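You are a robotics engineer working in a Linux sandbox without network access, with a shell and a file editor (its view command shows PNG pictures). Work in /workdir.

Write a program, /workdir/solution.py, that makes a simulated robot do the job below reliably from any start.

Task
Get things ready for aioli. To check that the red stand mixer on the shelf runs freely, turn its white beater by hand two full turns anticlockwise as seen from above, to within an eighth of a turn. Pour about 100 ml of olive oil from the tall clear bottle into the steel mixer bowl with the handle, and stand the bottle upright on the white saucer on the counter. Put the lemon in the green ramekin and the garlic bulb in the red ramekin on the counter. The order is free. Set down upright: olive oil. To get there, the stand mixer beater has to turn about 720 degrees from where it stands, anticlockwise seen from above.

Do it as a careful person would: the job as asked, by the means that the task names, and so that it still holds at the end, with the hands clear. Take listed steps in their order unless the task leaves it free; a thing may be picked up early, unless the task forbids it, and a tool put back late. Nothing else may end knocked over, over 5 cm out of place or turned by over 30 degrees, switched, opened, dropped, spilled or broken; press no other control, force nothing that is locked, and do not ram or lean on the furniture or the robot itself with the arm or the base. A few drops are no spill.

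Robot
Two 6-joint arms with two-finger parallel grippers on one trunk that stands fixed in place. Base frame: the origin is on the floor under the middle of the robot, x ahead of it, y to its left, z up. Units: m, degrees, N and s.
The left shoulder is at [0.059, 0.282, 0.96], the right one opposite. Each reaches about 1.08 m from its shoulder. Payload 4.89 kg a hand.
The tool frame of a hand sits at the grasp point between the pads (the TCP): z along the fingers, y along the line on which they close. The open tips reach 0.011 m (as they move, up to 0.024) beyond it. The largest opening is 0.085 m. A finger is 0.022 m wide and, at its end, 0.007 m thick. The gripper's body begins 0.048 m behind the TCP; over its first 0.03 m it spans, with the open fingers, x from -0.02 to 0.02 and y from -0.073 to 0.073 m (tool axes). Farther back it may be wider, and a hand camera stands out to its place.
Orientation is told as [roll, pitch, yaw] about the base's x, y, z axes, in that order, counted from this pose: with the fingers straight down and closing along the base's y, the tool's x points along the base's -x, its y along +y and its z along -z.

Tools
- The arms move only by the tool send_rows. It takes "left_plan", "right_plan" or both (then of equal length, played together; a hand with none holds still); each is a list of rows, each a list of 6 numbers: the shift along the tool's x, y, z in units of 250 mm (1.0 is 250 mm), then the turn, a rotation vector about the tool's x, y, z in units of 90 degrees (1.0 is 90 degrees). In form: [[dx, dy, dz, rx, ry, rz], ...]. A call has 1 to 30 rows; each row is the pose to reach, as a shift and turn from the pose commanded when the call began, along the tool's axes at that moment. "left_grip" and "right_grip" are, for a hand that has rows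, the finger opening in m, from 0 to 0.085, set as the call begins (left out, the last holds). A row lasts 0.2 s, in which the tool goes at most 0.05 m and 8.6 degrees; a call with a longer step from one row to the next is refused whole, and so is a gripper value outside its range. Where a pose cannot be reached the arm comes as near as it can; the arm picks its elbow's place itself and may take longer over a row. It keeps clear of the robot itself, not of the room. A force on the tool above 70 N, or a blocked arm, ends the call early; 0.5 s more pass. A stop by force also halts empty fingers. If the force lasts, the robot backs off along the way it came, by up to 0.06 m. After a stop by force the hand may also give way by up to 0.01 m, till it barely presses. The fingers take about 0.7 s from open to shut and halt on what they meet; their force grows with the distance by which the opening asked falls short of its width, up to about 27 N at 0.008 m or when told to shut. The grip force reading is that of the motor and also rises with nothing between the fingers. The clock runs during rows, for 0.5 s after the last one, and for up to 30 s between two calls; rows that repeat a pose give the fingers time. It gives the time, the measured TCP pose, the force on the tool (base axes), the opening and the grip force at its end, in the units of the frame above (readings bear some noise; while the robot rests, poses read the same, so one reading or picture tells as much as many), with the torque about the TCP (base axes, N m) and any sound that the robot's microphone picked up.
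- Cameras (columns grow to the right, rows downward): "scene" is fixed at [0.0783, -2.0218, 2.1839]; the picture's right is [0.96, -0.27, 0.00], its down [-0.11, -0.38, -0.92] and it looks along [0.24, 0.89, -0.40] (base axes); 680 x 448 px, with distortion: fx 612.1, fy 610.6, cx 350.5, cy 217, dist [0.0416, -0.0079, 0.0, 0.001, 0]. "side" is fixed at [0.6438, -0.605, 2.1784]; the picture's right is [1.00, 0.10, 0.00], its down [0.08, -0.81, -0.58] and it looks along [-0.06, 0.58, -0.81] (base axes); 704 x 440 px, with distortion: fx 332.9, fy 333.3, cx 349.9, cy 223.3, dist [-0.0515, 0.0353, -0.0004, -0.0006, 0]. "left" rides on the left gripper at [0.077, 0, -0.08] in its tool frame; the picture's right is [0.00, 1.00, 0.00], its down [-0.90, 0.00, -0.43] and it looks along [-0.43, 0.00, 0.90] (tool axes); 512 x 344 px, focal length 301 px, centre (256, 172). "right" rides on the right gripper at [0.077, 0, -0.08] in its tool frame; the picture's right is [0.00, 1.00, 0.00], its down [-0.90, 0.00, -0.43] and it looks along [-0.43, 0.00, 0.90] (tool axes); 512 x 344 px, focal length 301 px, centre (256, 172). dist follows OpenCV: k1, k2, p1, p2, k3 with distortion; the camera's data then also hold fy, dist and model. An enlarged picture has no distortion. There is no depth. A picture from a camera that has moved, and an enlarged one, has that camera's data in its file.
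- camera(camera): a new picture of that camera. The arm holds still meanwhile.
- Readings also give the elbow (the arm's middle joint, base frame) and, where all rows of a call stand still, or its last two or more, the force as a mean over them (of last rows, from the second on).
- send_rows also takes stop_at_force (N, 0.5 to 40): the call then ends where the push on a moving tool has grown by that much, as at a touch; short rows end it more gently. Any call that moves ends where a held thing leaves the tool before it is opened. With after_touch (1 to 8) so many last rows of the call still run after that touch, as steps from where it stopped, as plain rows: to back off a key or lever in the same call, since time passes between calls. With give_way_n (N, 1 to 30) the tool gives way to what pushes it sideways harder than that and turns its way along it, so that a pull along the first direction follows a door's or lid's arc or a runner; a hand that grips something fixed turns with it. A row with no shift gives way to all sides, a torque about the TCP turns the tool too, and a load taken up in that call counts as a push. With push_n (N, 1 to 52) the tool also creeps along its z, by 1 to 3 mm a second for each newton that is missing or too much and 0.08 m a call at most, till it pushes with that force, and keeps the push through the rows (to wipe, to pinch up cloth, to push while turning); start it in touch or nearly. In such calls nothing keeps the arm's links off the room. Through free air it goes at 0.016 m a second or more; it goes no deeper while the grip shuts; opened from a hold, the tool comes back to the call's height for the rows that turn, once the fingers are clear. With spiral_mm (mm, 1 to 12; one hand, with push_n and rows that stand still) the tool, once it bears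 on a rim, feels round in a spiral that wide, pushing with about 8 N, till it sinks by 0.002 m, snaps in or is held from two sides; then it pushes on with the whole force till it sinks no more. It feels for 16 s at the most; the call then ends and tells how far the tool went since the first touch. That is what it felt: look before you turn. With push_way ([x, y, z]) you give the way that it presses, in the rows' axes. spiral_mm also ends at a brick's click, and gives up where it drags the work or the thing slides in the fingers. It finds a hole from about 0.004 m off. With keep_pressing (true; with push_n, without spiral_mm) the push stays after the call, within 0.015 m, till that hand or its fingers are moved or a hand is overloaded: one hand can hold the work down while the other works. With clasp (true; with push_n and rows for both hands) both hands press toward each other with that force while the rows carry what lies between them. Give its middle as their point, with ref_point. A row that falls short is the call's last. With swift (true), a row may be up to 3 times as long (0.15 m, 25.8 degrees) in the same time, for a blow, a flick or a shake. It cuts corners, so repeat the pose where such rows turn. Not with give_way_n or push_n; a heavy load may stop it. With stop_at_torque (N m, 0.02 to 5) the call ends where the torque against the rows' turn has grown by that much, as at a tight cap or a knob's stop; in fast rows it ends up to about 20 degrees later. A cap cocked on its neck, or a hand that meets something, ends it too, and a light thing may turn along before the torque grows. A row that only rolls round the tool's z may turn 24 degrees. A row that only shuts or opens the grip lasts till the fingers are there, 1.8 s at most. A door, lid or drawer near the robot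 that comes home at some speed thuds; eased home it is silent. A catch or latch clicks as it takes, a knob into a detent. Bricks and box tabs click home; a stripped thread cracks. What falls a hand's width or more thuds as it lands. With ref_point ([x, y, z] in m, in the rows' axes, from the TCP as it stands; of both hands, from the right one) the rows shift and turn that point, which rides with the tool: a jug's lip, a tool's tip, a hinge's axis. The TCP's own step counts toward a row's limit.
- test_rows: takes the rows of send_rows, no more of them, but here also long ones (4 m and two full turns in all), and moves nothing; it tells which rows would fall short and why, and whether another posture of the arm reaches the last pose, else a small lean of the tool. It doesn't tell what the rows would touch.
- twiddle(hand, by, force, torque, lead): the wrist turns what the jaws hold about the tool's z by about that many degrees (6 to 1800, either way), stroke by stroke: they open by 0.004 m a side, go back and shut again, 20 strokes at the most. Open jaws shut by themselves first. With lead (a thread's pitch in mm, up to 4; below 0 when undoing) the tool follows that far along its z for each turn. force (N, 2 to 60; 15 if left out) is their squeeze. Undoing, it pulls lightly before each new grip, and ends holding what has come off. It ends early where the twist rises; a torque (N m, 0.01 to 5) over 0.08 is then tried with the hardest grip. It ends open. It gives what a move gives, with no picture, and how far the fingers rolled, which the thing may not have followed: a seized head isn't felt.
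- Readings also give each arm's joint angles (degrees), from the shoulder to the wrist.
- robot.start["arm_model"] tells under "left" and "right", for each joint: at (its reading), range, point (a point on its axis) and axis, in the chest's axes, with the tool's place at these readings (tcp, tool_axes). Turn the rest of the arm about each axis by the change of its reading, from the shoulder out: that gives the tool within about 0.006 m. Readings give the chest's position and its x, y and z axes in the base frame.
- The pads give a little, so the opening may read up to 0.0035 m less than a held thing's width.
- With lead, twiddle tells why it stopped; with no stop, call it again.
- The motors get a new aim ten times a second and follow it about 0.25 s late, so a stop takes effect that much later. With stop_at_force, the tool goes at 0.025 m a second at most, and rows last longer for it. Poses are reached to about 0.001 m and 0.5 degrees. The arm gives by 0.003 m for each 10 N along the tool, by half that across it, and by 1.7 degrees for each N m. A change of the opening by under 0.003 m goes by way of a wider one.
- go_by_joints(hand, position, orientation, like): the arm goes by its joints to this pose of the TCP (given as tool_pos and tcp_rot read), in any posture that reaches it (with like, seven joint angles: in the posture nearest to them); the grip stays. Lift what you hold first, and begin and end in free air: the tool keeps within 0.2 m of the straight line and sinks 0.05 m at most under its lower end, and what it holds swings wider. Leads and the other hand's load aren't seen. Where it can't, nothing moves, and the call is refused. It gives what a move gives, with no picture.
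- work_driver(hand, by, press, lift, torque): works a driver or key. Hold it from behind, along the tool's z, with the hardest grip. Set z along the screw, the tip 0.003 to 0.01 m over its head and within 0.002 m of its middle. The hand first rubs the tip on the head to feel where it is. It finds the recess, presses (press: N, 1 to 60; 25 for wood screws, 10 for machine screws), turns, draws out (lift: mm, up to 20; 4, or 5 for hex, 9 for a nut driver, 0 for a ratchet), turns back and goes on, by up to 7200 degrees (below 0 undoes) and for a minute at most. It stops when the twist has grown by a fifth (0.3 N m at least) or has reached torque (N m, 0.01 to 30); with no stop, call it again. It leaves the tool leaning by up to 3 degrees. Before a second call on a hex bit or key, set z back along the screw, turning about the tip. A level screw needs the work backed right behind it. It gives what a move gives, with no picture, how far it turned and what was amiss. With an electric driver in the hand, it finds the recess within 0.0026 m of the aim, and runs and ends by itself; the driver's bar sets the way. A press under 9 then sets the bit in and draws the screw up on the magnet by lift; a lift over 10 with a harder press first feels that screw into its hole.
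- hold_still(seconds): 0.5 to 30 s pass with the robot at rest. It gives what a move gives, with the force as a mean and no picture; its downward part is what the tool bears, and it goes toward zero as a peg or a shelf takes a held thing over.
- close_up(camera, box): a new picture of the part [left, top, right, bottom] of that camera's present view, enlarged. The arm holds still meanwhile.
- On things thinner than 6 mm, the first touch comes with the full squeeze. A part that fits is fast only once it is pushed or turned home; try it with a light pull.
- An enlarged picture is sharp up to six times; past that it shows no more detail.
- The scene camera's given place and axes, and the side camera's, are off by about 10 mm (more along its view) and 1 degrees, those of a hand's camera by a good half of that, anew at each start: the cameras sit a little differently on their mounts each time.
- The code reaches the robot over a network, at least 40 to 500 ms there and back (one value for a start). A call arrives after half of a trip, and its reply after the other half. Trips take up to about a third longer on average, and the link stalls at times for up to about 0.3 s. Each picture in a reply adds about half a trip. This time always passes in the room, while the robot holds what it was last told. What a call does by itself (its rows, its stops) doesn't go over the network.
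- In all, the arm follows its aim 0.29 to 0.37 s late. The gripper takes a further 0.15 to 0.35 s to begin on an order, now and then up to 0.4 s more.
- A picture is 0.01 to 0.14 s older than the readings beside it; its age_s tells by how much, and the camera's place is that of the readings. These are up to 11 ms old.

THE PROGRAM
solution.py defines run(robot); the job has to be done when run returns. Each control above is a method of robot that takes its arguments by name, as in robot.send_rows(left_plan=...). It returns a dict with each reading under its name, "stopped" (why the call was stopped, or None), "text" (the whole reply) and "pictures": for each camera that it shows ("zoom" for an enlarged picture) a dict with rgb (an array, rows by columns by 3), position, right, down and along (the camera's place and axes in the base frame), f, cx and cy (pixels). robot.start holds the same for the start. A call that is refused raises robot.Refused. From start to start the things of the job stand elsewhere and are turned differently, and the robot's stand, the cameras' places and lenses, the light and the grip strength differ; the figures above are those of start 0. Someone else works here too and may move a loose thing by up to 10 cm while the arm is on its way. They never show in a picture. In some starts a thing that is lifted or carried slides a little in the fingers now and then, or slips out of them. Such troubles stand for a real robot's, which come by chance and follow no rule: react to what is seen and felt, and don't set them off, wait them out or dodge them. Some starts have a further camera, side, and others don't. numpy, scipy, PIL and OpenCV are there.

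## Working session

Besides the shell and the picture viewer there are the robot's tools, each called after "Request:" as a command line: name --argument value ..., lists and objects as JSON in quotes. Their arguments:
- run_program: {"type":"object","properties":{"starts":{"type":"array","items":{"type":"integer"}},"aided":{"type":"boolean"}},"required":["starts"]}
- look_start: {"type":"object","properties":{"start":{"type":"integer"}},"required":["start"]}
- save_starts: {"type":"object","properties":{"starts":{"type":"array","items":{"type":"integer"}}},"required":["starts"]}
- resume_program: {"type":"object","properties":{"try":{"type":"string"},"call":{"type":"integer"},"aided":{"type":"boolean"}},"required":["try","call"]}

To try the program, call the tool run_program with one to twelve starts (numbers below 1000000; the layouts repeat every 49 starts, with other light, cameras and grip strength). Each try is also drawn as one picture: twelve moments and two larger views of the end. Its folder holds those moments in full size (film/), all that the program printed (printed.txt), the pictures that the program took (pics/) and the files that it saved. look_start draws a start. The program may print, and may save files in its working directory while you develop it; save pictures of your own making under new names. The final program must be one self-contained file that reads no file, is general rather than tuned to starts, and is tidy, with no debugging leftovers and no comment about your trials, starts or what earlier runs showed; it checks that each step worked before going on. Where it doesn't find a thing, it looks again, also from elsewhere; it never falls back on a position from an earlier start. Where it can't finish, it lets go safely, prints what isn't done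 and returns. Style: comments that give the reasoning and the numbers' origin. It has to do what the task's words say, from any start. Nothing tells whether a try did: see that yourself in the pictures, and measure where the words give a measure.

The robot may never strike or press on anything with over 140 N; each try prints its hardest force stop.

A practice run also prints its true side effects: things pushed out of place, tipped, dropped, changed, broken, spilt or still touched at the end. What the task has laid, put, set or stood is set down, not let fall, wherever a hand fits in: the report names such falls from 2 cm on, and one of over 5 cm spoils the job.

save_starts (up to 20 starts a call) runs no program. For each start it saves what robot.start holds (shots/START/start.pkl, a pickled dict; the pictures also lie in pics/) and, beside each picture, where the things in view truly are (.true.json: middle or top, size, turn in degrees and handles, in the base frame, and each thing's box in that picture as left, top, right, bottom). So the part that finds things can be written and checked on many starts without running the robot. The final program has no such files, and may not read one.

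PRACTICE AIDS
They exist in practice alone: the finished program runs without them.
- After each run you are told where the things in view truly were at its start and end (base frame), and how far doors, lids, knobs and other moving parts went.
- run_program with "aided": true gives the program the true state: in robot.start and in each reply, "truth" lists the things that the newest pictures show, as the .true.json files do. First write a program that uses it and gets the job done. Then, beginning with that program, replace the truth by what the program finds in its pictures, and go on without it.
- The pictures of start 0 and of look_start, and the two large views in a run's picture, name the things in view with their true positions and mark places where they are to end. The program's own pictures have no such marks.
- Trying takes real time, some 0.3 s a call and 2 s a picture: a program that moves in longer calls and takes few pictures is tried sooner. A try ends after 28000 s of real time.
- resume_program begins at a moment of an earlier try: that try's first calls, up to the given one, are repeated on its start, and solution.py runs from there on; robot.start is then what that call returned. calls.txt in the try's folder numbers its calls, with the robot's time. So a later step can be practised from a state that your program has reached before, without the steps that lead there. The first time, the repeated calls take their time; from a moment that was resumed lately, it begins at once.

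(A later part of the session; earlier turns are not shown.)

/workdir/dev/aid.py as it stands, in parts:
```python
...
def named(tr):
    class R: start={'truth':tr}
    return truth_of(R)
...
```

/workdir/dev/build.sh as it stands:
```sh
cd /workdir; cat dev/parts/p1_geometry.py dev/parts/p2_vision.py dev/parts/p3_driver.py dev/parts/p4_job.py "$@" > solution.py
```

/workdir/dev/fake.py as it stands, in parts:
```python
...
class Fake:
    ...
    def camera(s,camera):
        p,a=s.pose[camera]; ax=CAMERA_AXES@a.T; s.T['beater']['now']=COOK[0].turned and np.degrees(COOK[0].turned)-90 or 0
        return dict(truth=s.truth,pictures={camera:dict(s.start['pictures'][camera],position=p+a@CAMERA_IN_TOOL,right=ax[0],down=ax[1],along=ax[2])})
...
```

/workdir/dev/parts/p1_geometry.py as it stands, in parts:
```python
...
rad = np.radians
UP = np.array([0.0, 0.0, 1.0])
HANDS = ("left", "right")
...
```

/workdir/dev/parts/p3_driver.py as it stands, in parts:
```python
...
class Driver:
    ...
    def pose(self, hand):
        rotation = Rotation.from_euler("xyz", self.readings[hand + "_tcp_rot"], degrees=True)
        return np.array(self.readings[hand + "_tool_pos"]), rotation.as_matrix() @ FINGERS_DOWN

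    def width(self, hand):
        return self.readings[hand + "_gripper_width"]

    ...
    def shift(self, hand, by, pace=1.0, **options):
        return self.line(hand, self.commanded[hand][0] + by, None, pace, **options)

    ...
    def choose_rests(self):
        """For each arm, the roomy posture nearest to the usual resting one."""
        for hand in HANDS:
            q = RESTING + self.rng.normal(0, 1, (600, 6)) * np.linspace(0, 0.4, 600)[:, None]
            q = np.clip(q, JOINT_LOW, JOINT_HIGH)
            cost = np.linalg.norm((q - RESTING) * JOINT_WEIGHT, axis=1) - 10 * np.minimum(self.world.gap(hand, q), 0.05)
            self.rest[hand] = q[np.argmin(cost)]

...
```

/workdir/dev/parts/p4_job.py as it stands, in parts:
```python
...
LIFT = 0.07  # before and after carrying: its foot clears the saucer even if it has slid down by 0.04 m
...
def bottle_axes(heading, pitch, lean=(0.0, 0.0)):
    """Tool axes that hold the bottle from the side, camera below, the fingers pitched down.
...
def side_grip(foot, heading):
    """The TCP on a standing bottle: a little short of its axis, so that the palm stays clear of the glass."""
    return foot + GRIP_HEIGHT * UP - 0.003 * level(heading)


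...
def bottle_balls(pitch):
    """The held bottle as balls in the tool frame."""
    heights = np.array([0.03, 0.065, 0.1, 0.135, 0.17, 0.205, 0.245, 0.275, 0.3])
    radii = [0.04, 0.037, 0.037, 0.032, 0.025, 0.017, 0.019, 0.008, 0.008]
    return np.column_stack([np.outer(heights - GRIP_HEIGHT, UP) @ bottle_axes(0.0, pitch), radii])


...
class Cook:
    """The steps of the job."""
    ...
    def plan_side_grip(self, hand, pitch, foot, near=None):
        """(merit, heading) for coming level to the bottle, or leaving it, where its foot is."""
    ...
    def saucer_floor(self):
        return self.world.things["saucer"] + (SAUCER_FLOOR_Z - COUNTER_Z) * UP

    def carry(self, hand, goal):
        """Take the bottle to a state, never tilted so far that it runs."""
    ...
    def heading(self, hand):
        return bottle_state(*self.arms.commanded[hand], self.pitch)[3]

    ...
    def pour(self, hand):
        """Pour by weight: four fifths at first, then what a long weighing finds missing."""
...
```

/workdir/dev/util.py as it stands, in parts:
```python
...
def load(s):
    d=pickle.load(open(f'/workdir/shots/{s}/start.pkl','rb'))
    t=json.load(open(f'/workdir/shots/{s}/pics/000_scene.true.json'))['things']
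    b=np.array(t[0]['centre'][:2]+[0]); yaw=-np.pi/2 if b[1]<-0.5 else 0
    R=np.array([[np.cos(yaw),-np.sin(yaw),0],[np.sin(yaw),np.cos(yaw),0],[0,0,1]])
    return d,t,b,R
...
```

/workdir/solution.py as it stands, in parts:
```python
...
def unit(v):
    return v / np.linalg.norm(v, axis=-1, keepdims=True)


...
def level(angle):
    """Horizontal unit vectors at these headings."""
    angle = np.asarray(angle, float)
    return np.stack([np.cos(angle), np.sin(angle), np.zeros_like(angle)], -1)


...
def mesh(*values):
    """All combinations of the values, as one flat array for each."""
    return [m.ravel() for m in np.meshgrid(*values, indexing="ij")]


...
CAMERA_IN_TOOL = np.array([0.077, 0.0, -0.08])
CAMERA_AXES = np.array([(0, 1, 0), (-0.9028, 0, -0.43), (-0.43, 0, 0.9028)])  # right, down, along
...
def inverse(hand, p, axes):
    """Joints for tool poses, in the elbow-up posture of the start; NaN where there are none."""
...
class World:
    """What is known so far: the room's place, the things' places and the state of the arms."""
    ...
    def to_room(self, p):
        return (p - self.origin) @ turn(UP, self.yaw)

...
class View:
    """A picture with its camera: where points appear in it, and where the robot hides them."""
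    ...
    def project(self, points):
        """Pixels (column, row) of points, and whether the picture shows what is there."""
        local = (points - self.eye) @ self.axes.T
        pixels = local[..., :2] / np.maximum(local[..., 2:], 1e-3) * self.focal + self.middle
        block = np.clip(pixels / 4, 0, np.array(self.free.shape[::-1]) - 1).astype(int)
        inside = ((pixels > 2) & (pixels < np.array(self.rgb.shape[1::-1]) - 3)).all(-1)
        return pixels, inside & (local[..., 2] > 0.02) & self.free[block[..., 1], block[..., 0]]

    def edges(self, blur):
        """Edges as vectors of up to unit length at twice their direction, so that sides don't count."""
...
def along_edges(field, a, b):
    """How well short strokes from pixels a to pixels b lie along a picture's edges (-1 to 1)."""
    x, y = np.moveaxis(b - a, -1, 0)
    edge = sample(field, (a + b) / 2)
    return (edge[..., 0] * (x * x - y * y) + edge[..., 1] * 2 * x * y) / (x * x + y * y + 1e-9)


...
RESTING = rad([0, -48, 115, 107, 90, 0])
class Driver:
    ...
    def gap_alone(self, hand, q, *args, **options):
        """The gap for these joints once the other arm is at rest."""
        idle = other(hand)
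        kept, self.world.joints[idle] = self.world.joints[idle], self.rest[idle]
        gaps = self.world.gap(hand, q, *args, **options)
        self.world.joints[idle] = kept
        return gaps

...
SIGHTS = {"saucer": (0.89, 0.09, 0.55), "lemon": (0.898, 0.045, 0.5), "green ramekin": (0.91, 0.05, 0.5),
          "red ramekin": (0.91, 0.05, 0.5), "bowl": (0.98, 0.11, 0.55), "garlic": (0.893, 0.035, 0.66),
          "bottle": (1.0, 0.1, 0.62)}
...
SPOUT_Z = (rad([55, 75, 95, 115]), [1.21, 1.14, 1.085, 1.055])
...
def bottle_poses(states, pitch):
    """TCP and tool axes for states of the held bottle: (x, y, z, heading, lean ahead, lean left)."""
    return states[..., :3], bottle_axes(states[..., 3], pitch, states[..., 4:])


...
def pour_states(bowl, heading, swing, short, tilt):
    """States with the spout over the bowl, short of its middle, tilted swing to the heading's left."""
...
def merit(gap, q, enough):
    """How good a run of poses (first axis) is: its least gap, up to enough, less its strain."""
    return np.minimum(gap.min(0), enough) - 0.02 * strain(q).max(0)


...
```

View /tmp/a.png

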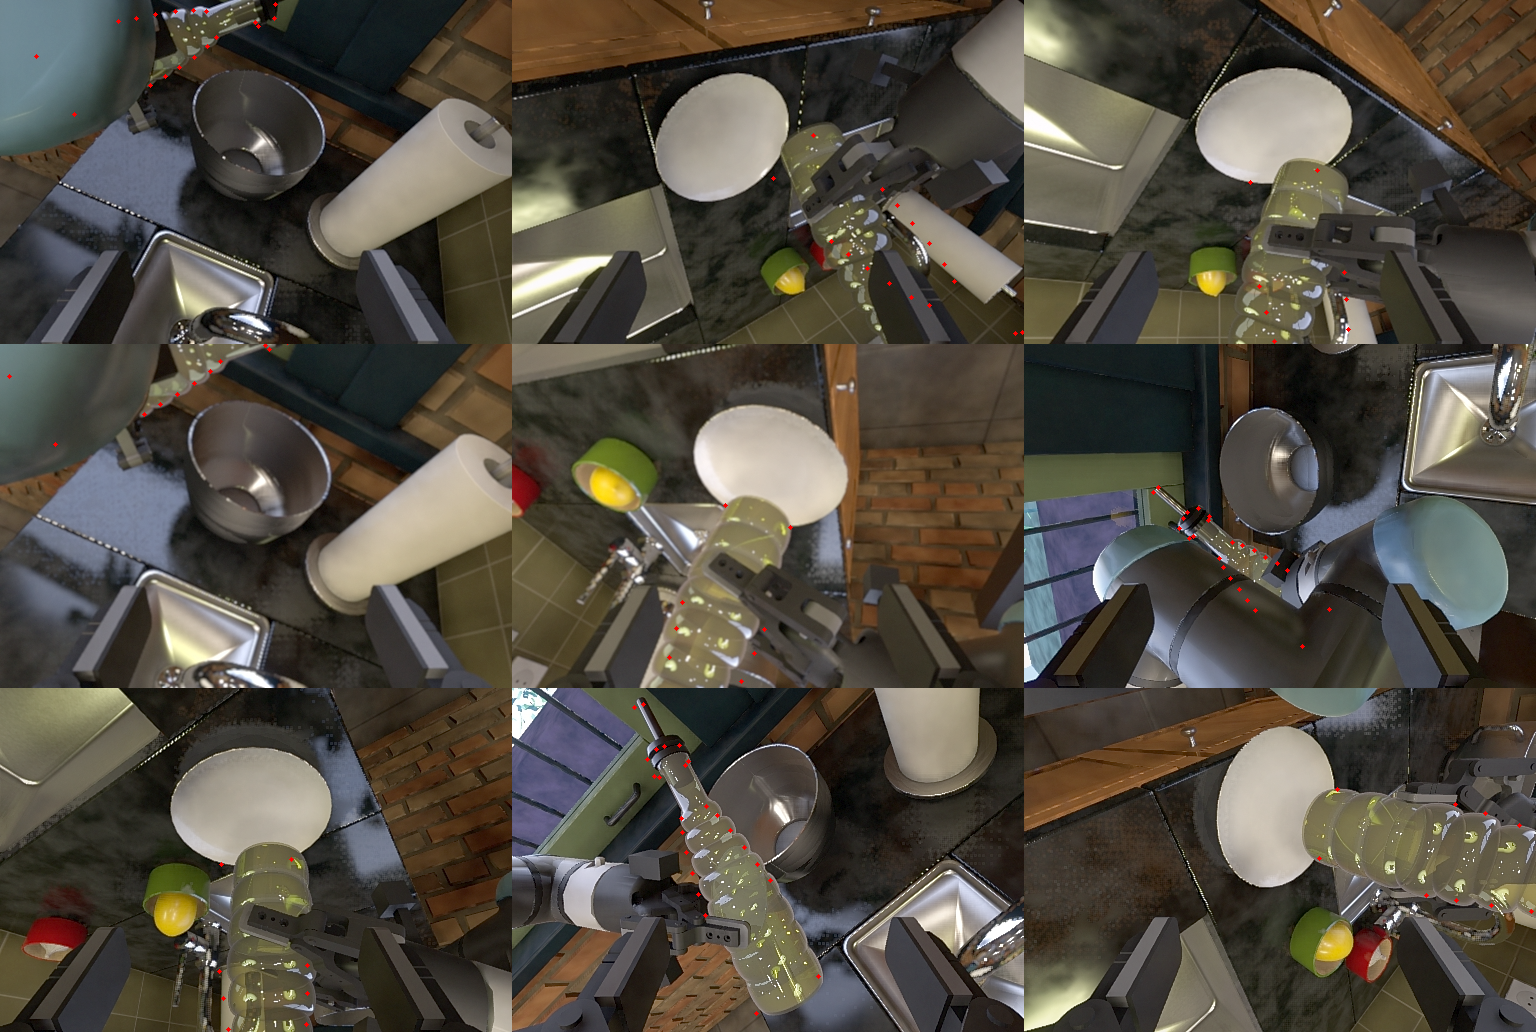

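```bash
cd /workdir/dev; export OMP_NUM_THREADS=1; grep find_all ../runs/018_start127/log.txt ../runs/018_start14/log.txt | cut -c1-500; cat > res1.py <<'EOF'

import pickle
def run(robot):
    np.set_printoptions(precision=3,suppress=True,linewidth=200)
    c=Cook(robot); W=c.world; D=pickle.load(open('/workdir/runs/018_start127/views.pkl','rb'))
    W.origin,W.yaw,W.mounts=D['origin'],D['yaw'],D['mounts']; W.doubt=0; W.surveyed=True
    W.things={'bowl':np.array([.677,.466,.87]),'saucer':np.array([.531,-.001,.87]),'green ramekin':np.array([.886,.05,.87]),'red ramekin':np.array([.898,.181,.87])}
    c.arms.choose_rests(); c.finger_views={h:[0]*6 for h in HANDS}
    h='left'; p,a=c.arms.pose(h); c.pitch=rad(22) if abs(a[2,2]+.375)<.03 else rad(29); c.held=(h,'bottle',p,a); W.load[h]=bottle_balls(c.pitch)
    P=[]
    def probe(tag):
        r=robot.camera(camera=h); p,a=c.arms.pose(h); t=[x for x in r['truth'] if 'bottle' in x['name']]
        loc=(np.array(t[0]['centre'])-p)@a@bottle_axes(0.,c.pitch).T if t else np.zeros(3)
        P.append(dict(pic=r['pictures'][h],loc=loc,pitch=c.pitch,hand=h,mount=W.mounts[h]))
        print(tag,round(c.arms.readings['clock']),loc,'pivot',round(np.degrees(np.arctan2(loc[0]-.003,loc[2]))),'tilt',t and t[0]['tilt'],'torque',np.array(c.arms.readings[h+'_ft_torque'])@a,c.arms.width(h))
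    ow=c.weigh
    def weigh(*a,**k): ow(*a,**k); probe(f'w {c.weighings[-1][1]}')
    c.weigh=weigh
    of=c.arms.follow
    def follow(hand,*a,**k):
        r=of(hand,*a,**k)
        if hand==h: probe('moved')
        return r
    c.arms.follow=follow
    op=c.plan_pour
    def pp(*a): r=op(*a); print('plan',r[0],np.degrees(r[1:3]),r[3]); return r
    c.plan_pour=pp
    probe('start'); c.arms.shift(h,.025*UP,pace=.2); c.weigh(h,10); c.arms.shift(h,.045*UP,pace=.3); c.pour(h)
    foot=c.saucer_floor(); s,hd=c.plan_side_grip(h,c.pitch,foot,c.heading(h)); c.carry(h,np.array([*(side_grip(foot,hd)+LIFT*UP),hd,0,0]))
    pickle.dump(P,open('held.pkl','wb'))
EOF
sh build.sh dev/res1.py
```

```text
../runs/018_start127/log.txt:89s c20 p9 find_all (array([0.846, 0.322, 0.   ]), np.float64(0.3), {'saucer': array([0.531, 0.001, 0.87 ]), 'lemon': array([ 0.548, -0.295,  0.87 ]), 'green ramekin': array([0.885, 0.049, 0.87 ]), 'red ramekin': array([0.898, 0.183, 0.87 ]), 'bowl': array([0.674, 0.464, 0.87 ]), 'garlic': array([0.471, 0.197, 0.87 ]), 'bottle': array([0.47 , 0.311, 0.87 ])}, True, 'real', 249)
../runs/018_start14/log.txt:132s c29 p11 find_all (array([0.799, 0.244, 0.   ]), np.float64(-0.1), {'saucer': array([ 0.507, -0.08 ,  0.87 ]), 'lemon': array([ 0.485, -0.387,  0.87 ]), 'green ramekin': array([ 0.677, -0.022,  0.87 ]), 'red ramekin': array([ 0.962, -0.039,  0.87 ]), 'bowl': array([0.578, 0.436, 0.87 ]), 'garlic': array([0.511, 0.072, 0.87 ]), 'bottle': array([0.459, 0.186, 0.87 ])}, True, 'real', 315)
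```

Request:
resume_program --try "018_start127" --call 120 --aided true

```text
start 127: the program ran to its end; ended at 499 s after 35 calls; force stops 0; side effects: oil bottle is still touched; picture: runs/019_start127/film.png
truly, at the start (base frame, m): stand mixer beater middle [0.85, 0.32, 1.526], turned to 0.0 degrees (shut 0.0, open 180.0); olive oil bottle middle [0.47, 0.31, 1.022], turned 70.0 degrees; mixer bowl middle [0.68, 0.481, 0.945], turned 82.0 degrees; saucer middle [0.533, 0.001, 0.882], turned -83.0 degrees; lemon middle [0.551, -0.291, 0.898], turned -107.0 degrees; ramekin middle [0.886, 0.05, 0.896], turned 141.0 degrees; garlic bulb middle [0.473, 0.198, 0.896], turned 65.0 degrees; ramekin middle [0.898, 0.181, 0.896], turned -177.0 degrees; drinking water tap spout middle [0.76, 0.185, 1.039], turned to 0.0 degrees (shut 0.0, open 60.0); drinking water tap lever middle [0.804, 0.125, 0.939], turned to 0.0 degrees (shut 0.0, open 40.0); mixer plug middle [0.831, 0.526, 1.416], turned 90.0 degrees
truly, at the end (base frame, m): stand mixer beater middle [0.85, 0.32, 1.526], turned to 723.6 degrees (shut 0.0, open 180.0); olive oil bottle middle [0.563, -0.014, 1.099], turned 28.0 degrees; mixer bowl middle [0.678, 0.481, 0.945], turned 80.0 degrees; saucer middle [0.531, -0.054, 0.882], turned -78.0 degrees; lemon middle [0.892, 0.049, 0.915], turned -145.0 degrees; ramekin middle [0.886, 0.05, 0.896], turned 141.0 degrees; garlic bulb middle [0.902, 0.185, 0.904], turned -1.0 degrees; ramekin middle [0.898, 0.181, 0.896], turned -177.0 degrees; drinking water tap spout middle [0.76, 0.185, 1.039], turned to 0.0 degrees (shut 0.0, open 60.0); drinking water tap lever middle [0.804, 0.125, 0.939], turned to 0.0 degrees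 (shut 0.0, open 40.0)
truly, parts that move: stand mixer beater turns from 0 (shut) to 180 (open) degrees: 0 at the start, 0 to 723.6 on the way, 723.6 at the end; drinking water tap spout turns from 0 (shut) to 60 (open) degrees: 0 at the start, 0 to 0 on the way, 0 at the end; drinking water tap lever turns from 0 (shut) to 40 (open) degrees: 0 at the start, 0 to 0 on the way, 0 at the end; mixer tap spout turns from 0 (shut) to 60 (open) degrees: 0 at the start, 0 to 0 on the way, 0 at the end; stand mixer head turns from 0 (shut) to 50 (open) degrees: -0 at the start, -0 to -0 on the way, -0 at the end; corner cupboard drawer slides from 0 (shut) to 470 (open) mm: 0 at the start, 0 to 0 on the way, 0 at the end
start 373 [0.002 0.    0.066] pivot -1 tilt 0 torque [-0.049 -0.048  0.015] 0.0654
moved 375 [ 0.002 -0.     0.066] pivot -1 tilt 0 torque [0.019 0.    0.008] 0.0654
w 6.66 386 [0.001 0.    0.066] pivot -2 tilt 0 torque [ 0.004 -0.018  0.017] 0.0654
moved 388 [ 0.001 -0.     0.066] pivot -2 tilt 0 torque [-0.009 -0.    -0.004] 0.0654
plan 0.016581715875722533 [ 80. -54.] 0.005
moved 395 [ 0.001 -0.     0.067] pivot -2 tilt 55 torque [ 0.004 -0.027  0.017] 0.0654
moved 409 [ 0.037 -0.001  0.062] pivot 29 tilt 123 torque [ 0.048 -0.262  0.067] 0.0654
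w 5.69 415 [ 0.037 -0.001  0.062] pivot 29 tilt 123 torque [ 0.076 -0.241  0.121] 0.0654
w 5.47 420 [ 0.037 -0.001  0.062] pivot 29 tilt 123 torque [ 0.041 -0.254  0.047] 0.0654
moved 425 [0.037 0.    0.062] pivot 29 tilt 72 torque [0.031 0.    0.029] 0.0654
w 6.12 455 [0.037 0.    0.062] pivot 29 tilt 72 torque [ 0.036  0.007 -0.027] 0.0654
moved 460 [ 0.037 -0.     0.063] pivot 28 tilt 123 torque [ 0.063 -0.226  0.081] 0.0654
w 5.3 466 [ 0.037 -0.     0.063] pivot 28 tilt 123 torque [ 0.041 -0.241  0.073] 0.0654
w 4.87 469 [ 0.037 -0.     0.063] pivot 29 tilt 123 torque [ 0.057 -0.232  0.06 ] 0.0654
moved 473 [ 0.037 -0.     0.062] pivot 29 tilt 72 torque [ 0.043  0.054 -0.014] 0.0654
w 5.65 489 [ 0.037 -0.     0.062] pivot 29 tilt 72 torque [ 0.03  0.   -0.  ] 0.0654
moved 499 [ 0.037 -0.001  0.062] pivot 29 tilt 25 torque [0.055 0.022 0.025] 0.0654
```

```bash
cd /workdir/dev; export OMP_NUM_THREADS=1; sh build.sh; cat aid.py | head -30; cat > lay.py <<'EOF'
import sys,pickle,json,numpy as np,time,util
exec(open('/workdir/solution.py').read()); exec(open('/workdir/dev/aid.py').read())
np.set_printoptions(precision=3,suppress=True,linewidth=220)
def cook(n,done=True):
    st,t,b,Rm=util.load(n); have={(x['name'],tuple(x['centre'])) for x in t}
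    for f in('side','left','right'):
        for x in json.load(open(f'/workdir/shots/{n}/pics/000_{f}.true.json'))['things']:
            if (x['name'],tuple(x['centre'])) not in have: t.append(x); have.add((x['name'],tuple(x['centre'])))
    class R: start=st
    c=Cook(R); W=c.world; W.origin=b; W.yaw=-np.pi/2 if b[1]<-0.5 else 0.; W.doubt=0; W.surveyed=True; T=named(t)
    for k in SIGHTS: W.things[k]=np.array([*T[k]['centre'][:2],.87])-(k=='bowl')*0.0185*level(rad(T[k].get('yaw',0)))
    if done:
        for f,k in(('lemon','green ramekin'),('garlic','red ramekin')): W.things[f]=W.things[k]+.011*UP
    c.arms.choose_rests(); W.joints=dict(c.arms.rest); return c
EOF
cat > /tmp/d.py <<'EOF'
exec(open('lay.py').read())
for n in range(49):
    c=cook(n); W=c.world; out=[]
    for hand in HANDS:
        best={}
        for pitch in rad([22,29]):
            g=min(c.plan_side_grip(hand,pitch,W.things['bottle'])[0],c.plan_side_grip(hand,pitch,c.saucer_floor())[0])
            for sk in (0,10,18,-18,-36):
                heading,side,short=mesh(rad(np.arange(-180,180,10)),[1,-1],[0.005,0.025,0.04])
                swing=side*(np.pi/2-rad(sk))
                q=inverse(hand,*bottle_poses(pour_states(W.things['bowl'],heading,swing,short,SPOUT_Z[0][:,None]),pitch))
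                s=merit(c.arms.gap_alone(hand,q,('bottle',),.069,bottle_balls(pitch)),q,.03).max()
                best[sk]=max(best.get(sk,-1),s)
            best['g']=max(best.get('g',-1),g)
        out.append(' '.join(f'{max(round(1000*v),-99):3d}' for v in best.values()))
    print(f'{n:2d}',W.to_room(W.things['bowl'])[:2],' | '.join(out))
EOF
python3 - < /tmp/d.py
```

```text
def truth_of(robot):
    T={}
    for x in robot.start['truth']:
        n=x['name']
        n={'olive oil bottle':'bottle','mixer bowl':'bowl','garlic bulb':'garlic','stand mixer beater':'beater'}.get(n,n)
        if n=='ramekin': n='red ramekin' if 'green ramekin' in T else 'green ramekin'
        T[n]=x
    return T
def named(tr):
    class R: start={'truth':tr}
    return truth_of(R)
def setup(robot):
    W=World(); T=truth_of(robot); b=np.array(T['beater']['centre']); W.origin=b*[1,1,0]; W.yaw=-np.pi/2 if b[1]<-0.5 else 0.
    for n in SECTIONS: W.things[n]=np.array(T[n]['centre'][:2]+[COUNTER_Z])
    W.surveyed=True
    D=Driver(robot,W); D.choose_rests(); return W,D,T
 0 [-0.275  0.13 ]  27  30  30   0 -18  28 |  30  30  26   5 -49  32
 1 [-0.164  0.151]  13  13  26 -26 -48  28 |  16  18  25 -28 -99  32
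 2 [-0.287  0.171]  30  30  30   8  -7  27 |  30  30  30   5 -99  34
 3 [-0.294  0.119]  30  30  30   5 -12   6 |  30  30  26  16 -99  20
 4 [-0.179  0.149]  14  22  30 -15 -35  27 |  23  22  26 -12 -99  30
 5 [-0.238  0.162]  25  30  30   4 -23  17 |  28  27  26   2 -99  29
 6 [-0.198  0.154]  11  29  30  -8 -33  27 |  21  20  26  -3 -99  31
 7 [-0.164  0.152]  12  14  26 -25 -48  31 |  16  18  25 -27 -99  33
 8 [-0.288  0.146]  30  30  30   9  -7  29 |  30  30  28   6 -41  32
 9 [-0.2    0.171]  30  30  30  30  14   8 | -99 -99 -99 -99 -99  20
10 [-0.277  0.121]  30  30  30   9 -14  30 |  30  30  27  10 -39  33
11 [-0.33   0.162]  30  30  30  11  -7  28 |  30  30  30  17 -99  34
12 [-0.211  0.124]  28  30  30 -17 -39  29 |  30  29  29  -1 -99  33
13 [-0.206  0.138]  23  28  30  -7 -33  28 |  30  30  29  -3 -99  32
14 [-0.224  0.164]  24  30  30   3 -31  28 |  28  27  26  -1 -99  32
15 [-0.315  0.17 ]  30  30  30  11   0  27 |  30  30  30  13 -46  30
16 [-0.229  0.147]  22  30  30   2 -26  29 |  30  30  26  -2 -56  32
17 [-0.155  0.134]   3  14  29 -25 -43  18 |   2   7  23 -40 -99  33
18 [-0.232  0.146]  28  30  30  -2 -25   0 | -99 -99   7 -99 -99  34
19 [-0.244  0.152]  23  30  30   3 -20  28 |  28  27  26   3 -54  32
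20 [-0.269  0.107]  30  30  30  12 -24  -9 |  30  30  30  13 -34   5
21 [-0.169  0.139]  17  17  24 -31 -50  28 | -99  18  25 -99 -99  33
22 [-0.215  0.127]  25  30  30   0 -27   6 |  30  28  13   0 -99  17
23 [-0.338  0.117]  30  30  30  16   1 -11 |  30  30  30  16 -32   3
24 [-0.262  0.145]  27  30  30  -2 -21  29 |  30  30  26   2 -99  35
25 [-0.264  0.159]  24  30  30   1 -27  29 |  27  26  30  -2 -99  33
26 [-0.312  0.113]  30  30  30  13  -8   4 |  30  30  30  14 -31  20
27 [-0.32  0.16]  30  30  30  20   4   9 |  30  30  30  18 -32  30
28 [-0.305  0.15 ]  30  30  30  11   7  20 |  29  30  30  16 -32  32
29 [-0.173  0.143]  19  19  25 -30 -49  27 | -99  18  25 -99 -99  34
30 [-0.193  0.165]  14  30  30  -2 -27  23 |  10  10  11  -7 -99  29
31 [-0.298  0.159]  30  30  30   9   4  28 |  29  30  30  12 -35  33
32 [-0.209  0.131]  27  29  30  -5 -33  29 |  30  30  29  -2 -55  31
33 [-0.272  0.117]  30  30  30   8 -18  22 |  30  30  28  14 -39  31
34 [-0.199  0.15 ]  20  30  30 -18 -43  28 | -38  21  26 -99 -99  33
35 [-0.199  0.133] -99 -99 -99 -99 -99 -99 |  30  30  30  -6 -44  22
36 [-0.278  0.126]  30  30  30  12  -9  27 |  30  30  30   9 -38  31
37 [-0.186  0.171]  12  30  30  -5 -33  28 |   4   3  19 -10 -99  32
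38 [-0.335  0.13 ]  30  30  30  27   4  19 |  30  30  30  15 -36  32
39 [-0.184  0.168]  17  28  30  -9 -37  31 |  -2   3  13 -99 -99  33
40 [-0.234  0.145]  28  30  30  -9 -35  29 |  28  29  26 -35 -99  33
41 [-0.179  0.149]  21  26  30  -9 -29  27 |  23  18  10 -22 -99  31
42 [-0.211  0.137]  25  25  30 -13 -39  31 |  30  29  28  -1 -99  32
43 [-0.324  0.145]  30  30  30  16   2   4 |  30  30  30  18 -30  31
44 [-0.184  0.168]   6  27  29 -19 -45  28 | -99 -99  19 -99 -99  32
45 [-0.27   0.167]  30  30  30   6 -13  28 |  29  30  30   1 -54  34
46 [-0.211  0.143]  20  30  30  -6 -33  30 |  30  30  26  -3 -99  32
47 [-0.221  0.129]  27  30  30  -9 -37  29 |  30  30  29  -6 -99  33
48 [-0.209  0.142]  20  26  30 -11 -39  28 |  30  29  25  -2 -99  33
```

```bash
cd /workdir; for d in runs/012_* runs/018_*; do echo -n "$d "; grep -h "release" $d/log.txt | tail -1 | sed 's/.*release//' | tr -d '\n' | sed 's/array//g'; grep -h "check_hold\|take.*\(lemon\|garlic\)" $d/log.txt | grep -v STUCK | awk '{printf " %s", $NF}' | tr -d ')'; echo; done; cd dev; cat > /tmp/d.py <<'EOF'
import pickle,numpy as np,cv2
P=pickle.load(open('/workdir/runs/019_start127/held.pkl','rb'))
ims=[P[i]['pic']['rgb'][:,:,::-1] for i in (0,3,4,5,9,15)]
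cv2.imwrite('/tmp/a.png',np.vstack([np.hstack(ims[i:i+3]) for i in (0,3)]))
EOF
python3 - < /tmp/d.py
```

```text
runs/012_start10  ('right', ([ 0.573, -0.098,  0.973]), ([ 0.924,  0.078, -0.375])) 0.0509 0.0548
runs/012_start12  ('right', ([ 0.535, -0.078,  0.969]), ([ 0.924,  0.081, -0.375])) 0.0539 0.0562
runs/012_start13  ('right', ([ 0.486, -0.066,  0.965]), ([ 0.923,  0.083, -0.375])) 0.053 0.0559
runs/012_start14 
runs/012_start15  ('right', ([ 0.474, -0.123,  0.97 ]), ([ 0.872, -0.077, -0.483])) 0.0537 0.0574
runs/012_start17  ('right', ([ 0.52 , -0.046,  0.977]), ([ 0.914,  0.158, -0.373])) 0.0536 0.0554
runs/012_start20  ('right', ([ 0.505, -0.1  ,  0.968]), ([ 0.927, -0.001, -0.375])) 0.0538 0.0558
runs/012_start26  ('right', ([ 0.463, -0.11 ,  0.969]), ([ 0.926, -0.001, -0.378])) 0.0536 0.0571
runs/012_start35  ('right', ([ 0.313, -0.65 ,  0.969]), ([ 0.844,  0.226, -0.486])) 0.049 0.0542
runs/012_start4  ('left', ([ 0.456, -0.09 ,  0.976]), ([ 0.759, -0.533, -0.375])) 0.0502 0.0558
runs/012_start72 
runs/012_start9  ('left', ([0.309, 0.279, 0.969]), ([-0.297, -0.824, -0.483])) 0.048 0.0568
runs/018_start104  ('left', ([ 0.474, -0.092,  0.969]), ([ 0.711, -0.594, -0.376])) 7.1 6.8 7.2 9.9 9.2 9.7
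runs/018_start114  ('right', ([ 0.505, -0.081,  0.992]), ([ 0.923,  0.085, -0.375])) 8.8 8.9 9.4 11.7 11.3 11.7
runs/018_start117  ('right', ([ 0.52 , -0.086,  0.968]), ([ 0.925,  0.081, -0.371])) 15.3 15.1 15.2 9.5 10.0 9.3
runs/018_start119  ('left', ([ 0.499, -0.007,  0.969]), ([ 0.896, -0.24 , -0.373])) 9.0 8.2 8.8 18.7 18.7 19.3
runs/018_start120  ('right', ([ 0.618, -0.017,  0.973]), ([ 0.712,  0.595, -0.373])) 10.9 11.4 11.9 7.5 7.4 6.8
runs/018_start122  ('left', ([ 0.634, -0.041,  0.968]), ([ 0.842, -0.39 , -0.373])) 7.2 7.1 6.6 11.4 12.0 10.4
runs/018_start123  ('right', ([ 0.517, -0.045,  0.968]), ([ 0.796,  0.367, -0.482])) 7.2 7.1 7.0 12.3 12.3 12.4
runs/018_start125  ('right', ([ 0.415, -0.072,  0.968]), ([ 0.873,  0.077, -0.482])) 7.7 7.9 8.1 12.2 11.5 10.9
runs/018_start126  ('right', ([ 0.508, -0.077,  0.975]), ([ 0.875, -0.003, -0.485])) 10.3 9.7 9.5 14.3 14.8 13.7
runs/018_start127  ('left', ([ 0.528, -0.054,  0.974]), ([ 0.758, -0.534, -0.375])) 8.8 8.7 8.8 12.6 12.1 13.2
runs/018_start14  ('left', ([ 0.506, -0.08 ,  0.969]), ([ 0.759, -0.533, -0.373])) 9.6 9.2 9.1 17.1 17.0 15.6
runs/018_start9  ('left', ([0.309, 0.276, 0.968]), ([-0.3  , -0.823, -0.482])) 10.8 10.0 8.5 21.8 21.3 21.5
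```

View /tmp/a.png

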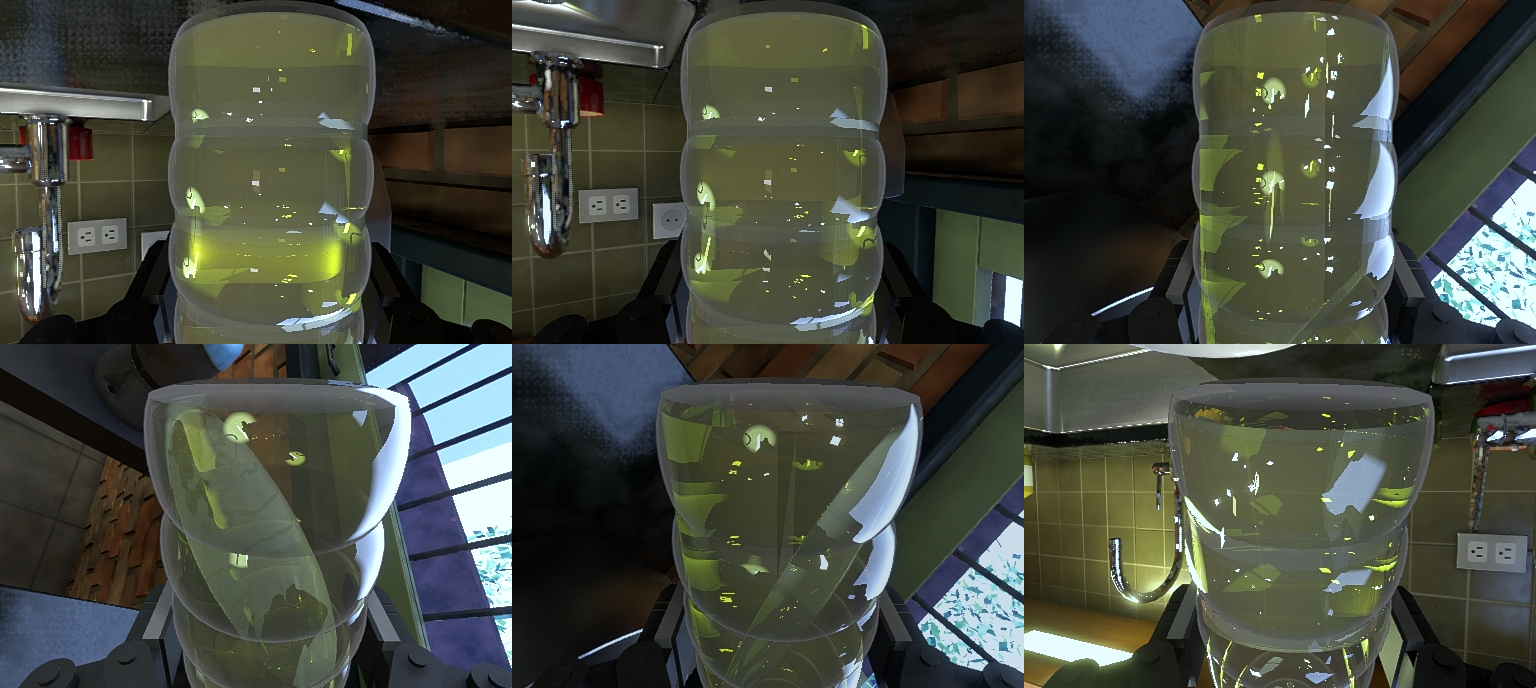

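```bash
cd /workdir/dev; export OMP_NUM_THREADS=1; python3 - 018_start114 018_start120 018_start126 012_start17 012_start4 012_start10 < held.py | cut -c1-100; cat > /tmp/d.py <<'EOF'
import sys,pickle,numpy as np
exec(open('/workdir/solution.py').read())
np.set_printoptions(precision=2,suppress=True,linewidth=200)
def find_pitch(view,p,axes,blur):
    pitch=rad(np.arange(-15,45))[:,None,None]
    along=-np.cos(pitch)*axes[:,0]-np.sin(pitch)*axes[:,2]
    middle=p+0.002*axes[:,2]+np.linspace(-0.07,-0.02,21)[:,None]*along
    sight=np.cross(np.cross(along,view.eye-middle),along)
    share=0.034/np.linalg.norm(sight,axis=-1,keepdims=True)
    score=0
    for side in (1,-1):
        pixels,_=view.project(middle+0.034*(share*unit(sight)+side*np.sqrt(1-share**2)*np.cross(along,unit(sight))))
        score+=along_edges(view.edges(blur),pixels[:,:-1],pixels[:,1:]).mean(1)/2
    return np.degrees(pitch.ravel()[np.argmax(score)]),score.max(),np.sort(score[np.abs(np.arange(60)-np.argmax(score))>8])[-1]
P=pickle.load(open('/workdir/runs/019_start127/held.pkl','rb'))
W=World(); W.joints={h:RESTING for h in HANDS}
for e in P:
    W.mounts={'left':e['mount']}; v=View(e['pic'],W,'left'); axes=(CAMERA_AXES.T@v.given[1]).T; p=v.given[0]-axes@CAMERA_IN_TOOL
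    print(round(22-np.degrees(np.arctan2(e['loc'][0]-.002,e['loc'][2]))),[np.array(find_pitch(v,p,axes,b)) for b in (1,2,3)])
EOF
python3 - < /tmp/d.py
```

```text
018_start114 34 right [0.388 0.453 1.083] [ 0.806 -0.142  0.574] [-0.566  0.097  0.819] [ 49.9  53.2
018_start114 35 right [ 0.504 -0.082  1.037] [ 0.    -0.006  1.   ] [-0.089  0.996  0.006] [ 34.9  1
018_start120 34 right [0.351 0.482 1.084] [ 0.808 -0.14   0.572] [-0.563  0.101  0.82 ] [ 53.6  54.5
018_start120 35 right [ 0.618 -0.017  1.039] [ 0.003 -0.002  1.   ] [-0.643  0.766  0.003] [ 17.   2
018_start126 33 right [0.635 0.3   1.084] [-0.627  0.526  0.574] [-0.44   0.369 -0.819] [ 48.7  50.2
018_start126 34 right [ 0.507 -0.078  1.038] [ 0.001 -0.001  1.   ] [0.003 1.    0.001] [ 36.7  11.9
012_start17 34 right [0.455 0.467 1.084] [ 0.817 -0.058  0.574] [-0.422  0.618  0.663] [ 52.   50.9 
012_start17 35 right [ 0.52  -0.046  1.036] [ 0.005 -0.001  1.   ] [-0.179  0.984  0.002] [ 35.3  18
012_start4 35 left [0.476 0.307 1.084] [0.647 0.503 0.574] [-0.618 -0.095  0.78 ] [ 12.1  25.1  74.6
012_start4 36 left [ 0.454 -0.091  1.038] [0. 0. 1.] [ 0.575  0.818 -0.   ] [ 43.3  21.  124.  212.8
012_start10 34 right [0.34  0.426 1.083] [ 0.808 -0.141  0.573] [-0.563  0.104  0.82 ] [ 51.6  47.2 
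012_start10 35 right [ 0.573 -0.098  1.038] [0. 0. 1.] [-0.083  0.997 -0.   ] [ 27.7  18.9 127.  212
22 [array([17.  ,  0.43,  0.21]), array([18.  ,  0.42,  0.17]), array([18.  ,  0.38,  0.17])]
22 [array([19.  ,  0.44,  0.17]), array([19.  ,  0.41,  0.15]), array([18.  ,  0.37,  0.16])]
23 [array([20.  ,  0.44,  0.22]), array([19.  ,  0.41,  0.14]), array([19.  ,  0.37,  0.14])]
23 [array([18.  ,  0.47,  0.15]), array([18.  ,  0.45,  0.14]), array([18.  ,  0.41,  0.15])]
23 [array([18.  ,  0.63,  0.25]), array([19.  ,  0.61,  0.26]), array([19.  ,  0.56,  0.26])]
-7 [array([-2.  ,  0.53,  0.36]), array([-2.  ,  0.47,  0.33]), array([-1.  ,  0.42,  0.31])]
-7 [array([-2.  ,  0.54,  0.39]), array([-2.  ,  0.48,  0.37]), array([-1.  ,  0.42,  0.34])]
-8 [array([-2.  ,  0.54,  0.39]), array([-2.  ,  0.48,  0.37]), array([-1.  ,  0.42,  0.34])]
-7 [array([-1.  ,  0.64,  0.23]), array([-1.  ,  0.57,  0.23]), array([-1.  ,  0.5 ,  0.24])]
-7 [array([-1.  ,  0.65,  0.23]), array([-1.  ,  0.58,  0.24]), array([-1.  ,  0.51,  0.24])]
-7 [array([-2.  ,  0.53,  0.38]), array([-1.  ,  0.48,  0.36]), array([-1.  ,  0.42,  0.33])]
-7 [array([-1.  ,  0.53,  0.38]), array([-1.  ,  0.47,  0.36]), array([-1.  ,  0.42,  0.33])]
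-7 [array([-2.  ,  0.53,  0.38]), array([-1.  ,  0.48,  0.36]), array([-1.  ,  0.42,  0.33])]
-8 [array([-1.  ,  0.64,  0.24]), array([-1.  ,  0.57,  0.25]), array([0.  , 0.5 , 0.23])]
-7 [array([-1.  ,  0.65,  0.24]), array([-1.  ,  0.58,  0.25]), array([0.  , 0.51, 0.23])]
-7 [array([-1.  ,  0.47,  0.26]), array([-1.  ,  0.43,  0.25]), array([0.  , 0.41, 0.21])]
```

View /tmp/a.png

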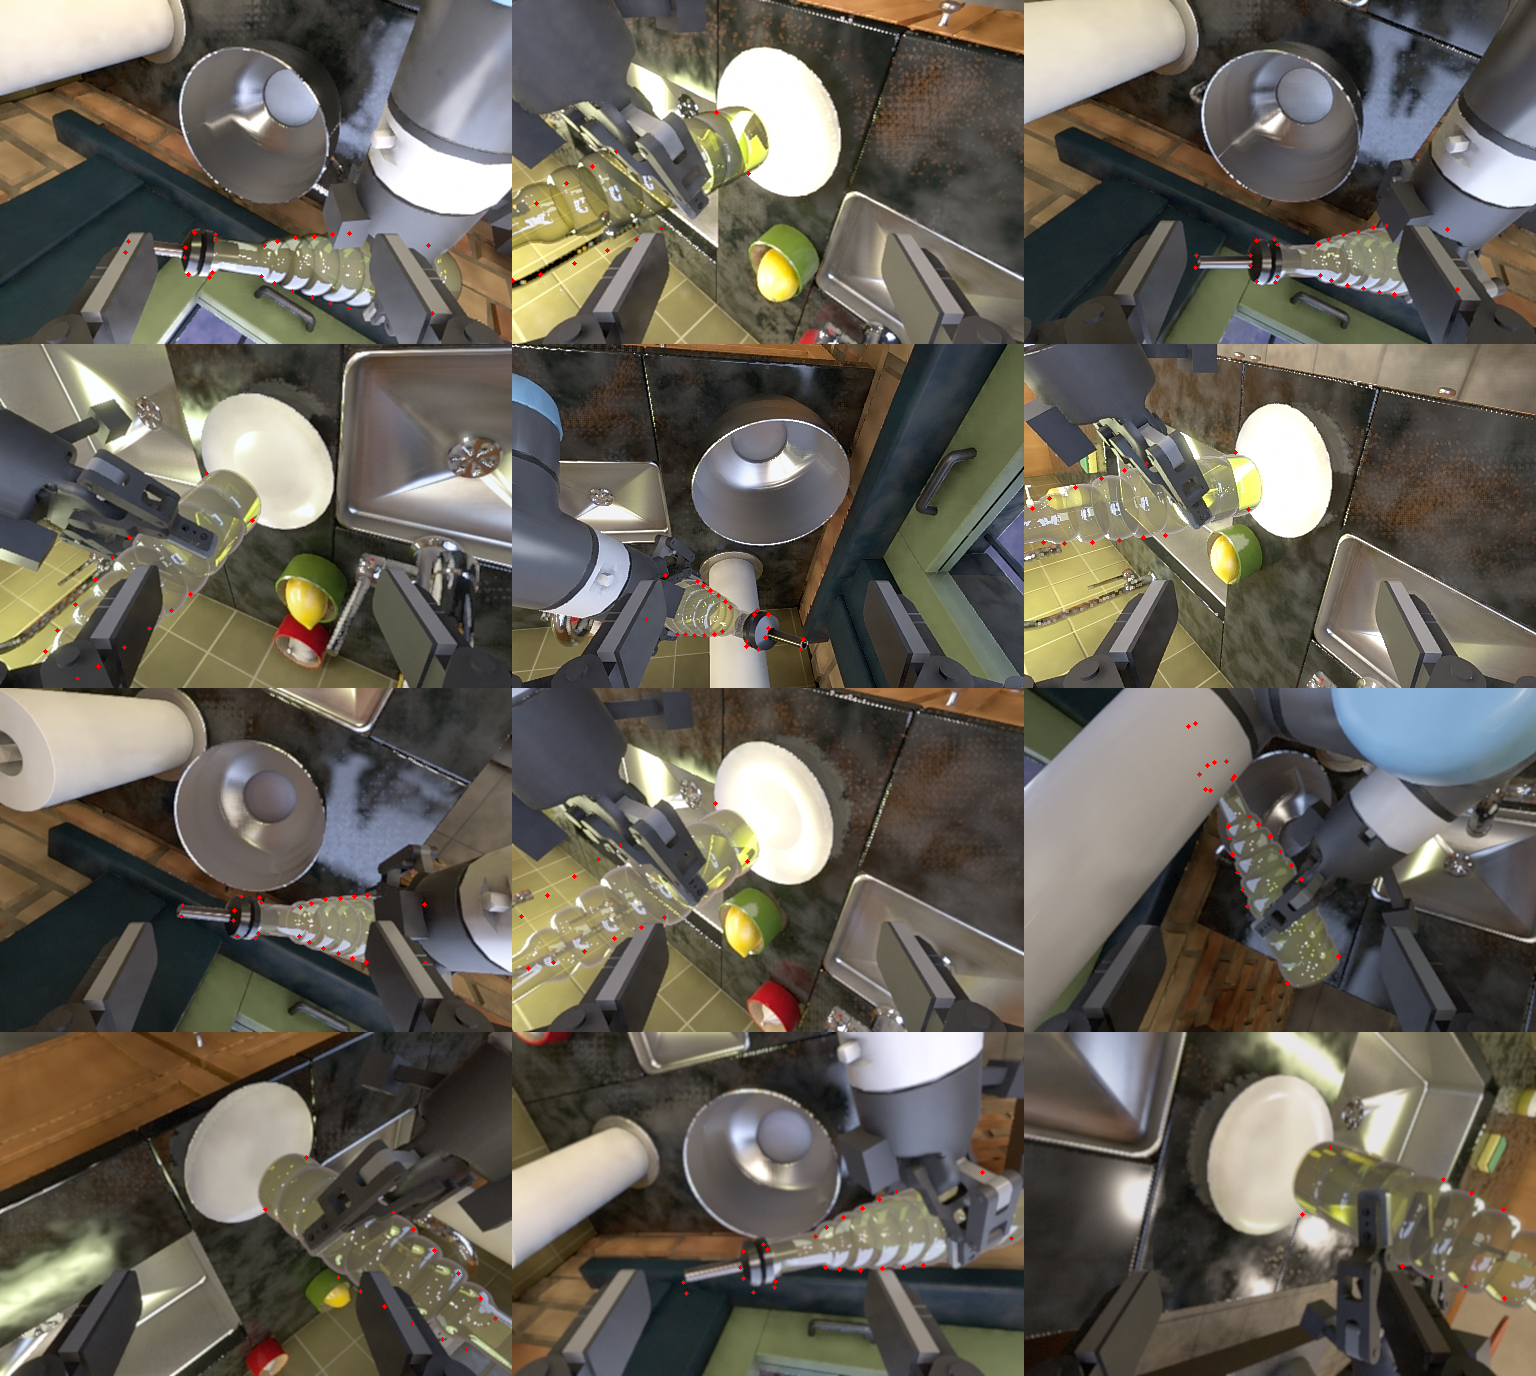

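```bash
cd /workdir/dev; export OMP_NUM_THREADS=1; cat > /tmp/d.py <<'EOF'
exec(open('lay.py').read())
M=np.array([[[cook_.plan_side_grip(h,rad(p),cook_.saucer_floor())[0] for p in (4,6,8,10,12,15)] for h in HANDS] for cook_ in map(cook,range(0,49,3))])
print(np.round(1000*np.maximum(M,-.099)).astype(int).reshape(-1,12))
EOF
python3 - < /tmp/d.py; ls ../runs/011_start4; cat ../runs/011_start4/printed.txt | cut -c1-200 | head -40
```

```text
[[-35 -25 -16  -7   2  12 -14  -9  -5  -1   4  10]
 [-20 -12  -4   1   5  12 -13  -8  -4   0   5  11]
 [-30 -22 -13  -4   5  12 -14 -10  -7  -2   3   8]
 [-99 -99 -99 -99 -11  -4 -34 -25 -16  -6   2  12]
 [-27 -18 -10  -2   5  12 -13  -9  -5  -1   4  10]
 [-33 -24 -15  -6   3  12 -18 -12  -7  -2   2   8]
 [-28 -16  -8  -2   2   7 -37 -27 -17  -8   1  11]
 [-12  -8  -4   0   5  11 -12  -9  -4   0   4  11]
 [-34 -25 -16  -7   2  11 -35 -26 -17  -7   2  11]
 [-31 -23 -14  -5   4  11 -20 -13  -8  -3   2   7]
 [-34 -25 -16  -7   2  11 -99 -22  -9  -3   1   6]
 [-34 -25 -16  -6   3  12 -15 -10  -6  -2   3   9]
 [-36 -26 -17  -8   2  12 -40 -30 -18 -11  -1   8]
 [-37 -27 -18  -8   2  11 -34 -25 -15  -5   4  10]
 [-12  -7  -2   2   6  12 -14 -10  -6  -1   3   9]
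 [-35 -28 -23 -17  -9   4 -37 -27 -18 -13  -5   7]
 [-35 -26 -16  -7   2  12 -14 -10  -4   0   4  10]]
calls.txt
film
film.png
pics
printed.txt
solution.py
views.pkl
None real 191 sim 82.9
the beater has turned 722 degrees real 414 sim 181.0
   in hand lemon [1. 0. 6.] tilt 0 w 0.0515 t 216.5
   in hand lemon [0. 0. 7.] tilt 58 w 0.0515 t 224.0
PLACE lemon right tilts [ 30. -30.] plan z 0.924 over 0.004 True 0.0515
   moved green ramekin [0.887 0.012 0.897] -> [0.886 0.012 0.918] 0 t 234.8 other dist [0.72, 0.05]
   moved lemon [0.887 0.013 0.925] -> [0.886 0.013 0.945] 58 t 234.8 other dist [0.71, 0.02]
   moved green ramekin [0.886 0.012 0.918] -> [0.887 0.011 0.963] 0 t 236.9 other dist [0.71, 0.08]
   moved lemon [0.886 0.013 0.945] -> [0.888 0.012 0.991] 58 t 236.9 other dist [0.7, 0.05]
   moved green ramekin [0.887 0.011 0.963] -> [0.851 0.032 0.896] 0 t 240.0 other dist [0.69, 0.03]
   moved lemon [0.888 0.012 0.991] -> [0.852 0.022 0.909] 82 t 240.0 other dist [0.68, 0.01]
IN lemon [ 0.001 -0.01   0.013] 82
the lemon is in the green ramekin real 555 sim 245.2
   in hand garlic [1. 1. 5.] tilt 2 w 0.0557 t 275.4
   in hand garlic [ 1. -0.  5.] tilt 1 w 0.0557 t 283.9
PLACE garlic right tilts [-20. -22.] plan z 0.915 over 0.023 True 0.0557
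IN garlic [-0.004 -0.006  0.008] 0
the garlic is in the red ramekin real 696 sim 303.9
  weigh [ 0.   -0.11 30.  ] 4.5
Traceback (most recent call last):
  File "solution.py", line 1009, in pour
    self.weigh(hand, 30)
    ~~~~~~~~~~^^^^^^^^^^
  File "solution.py", line 977, in weigh
    raise Stuck("the bottle has slipped out of the fingers")
<run_path>.Stuck: the bottle has slipped out of the fingers
None real 892 sim 379.2
   moved bottle [0.456 0.194 1.025] -> [0.618 0.27  0.9  ] 93 t 381.0 other dist [0.03, 0.55]
   stopped: stopped in row 5 (left hand): the held thing left the tool; the commanded pose is now the measured one 381.0
Traceback (most recent call last):
  File "solution.py", line 1158, in run
    for h in HANDS: A.park(h)
                    ~~~~~~^^^
  File "solution.py", line 540, in park
    self.go(hand, self.rest[hand])
    ~~~~~~~^^^^^^^^^^^^^^^^^^^^^^^
```

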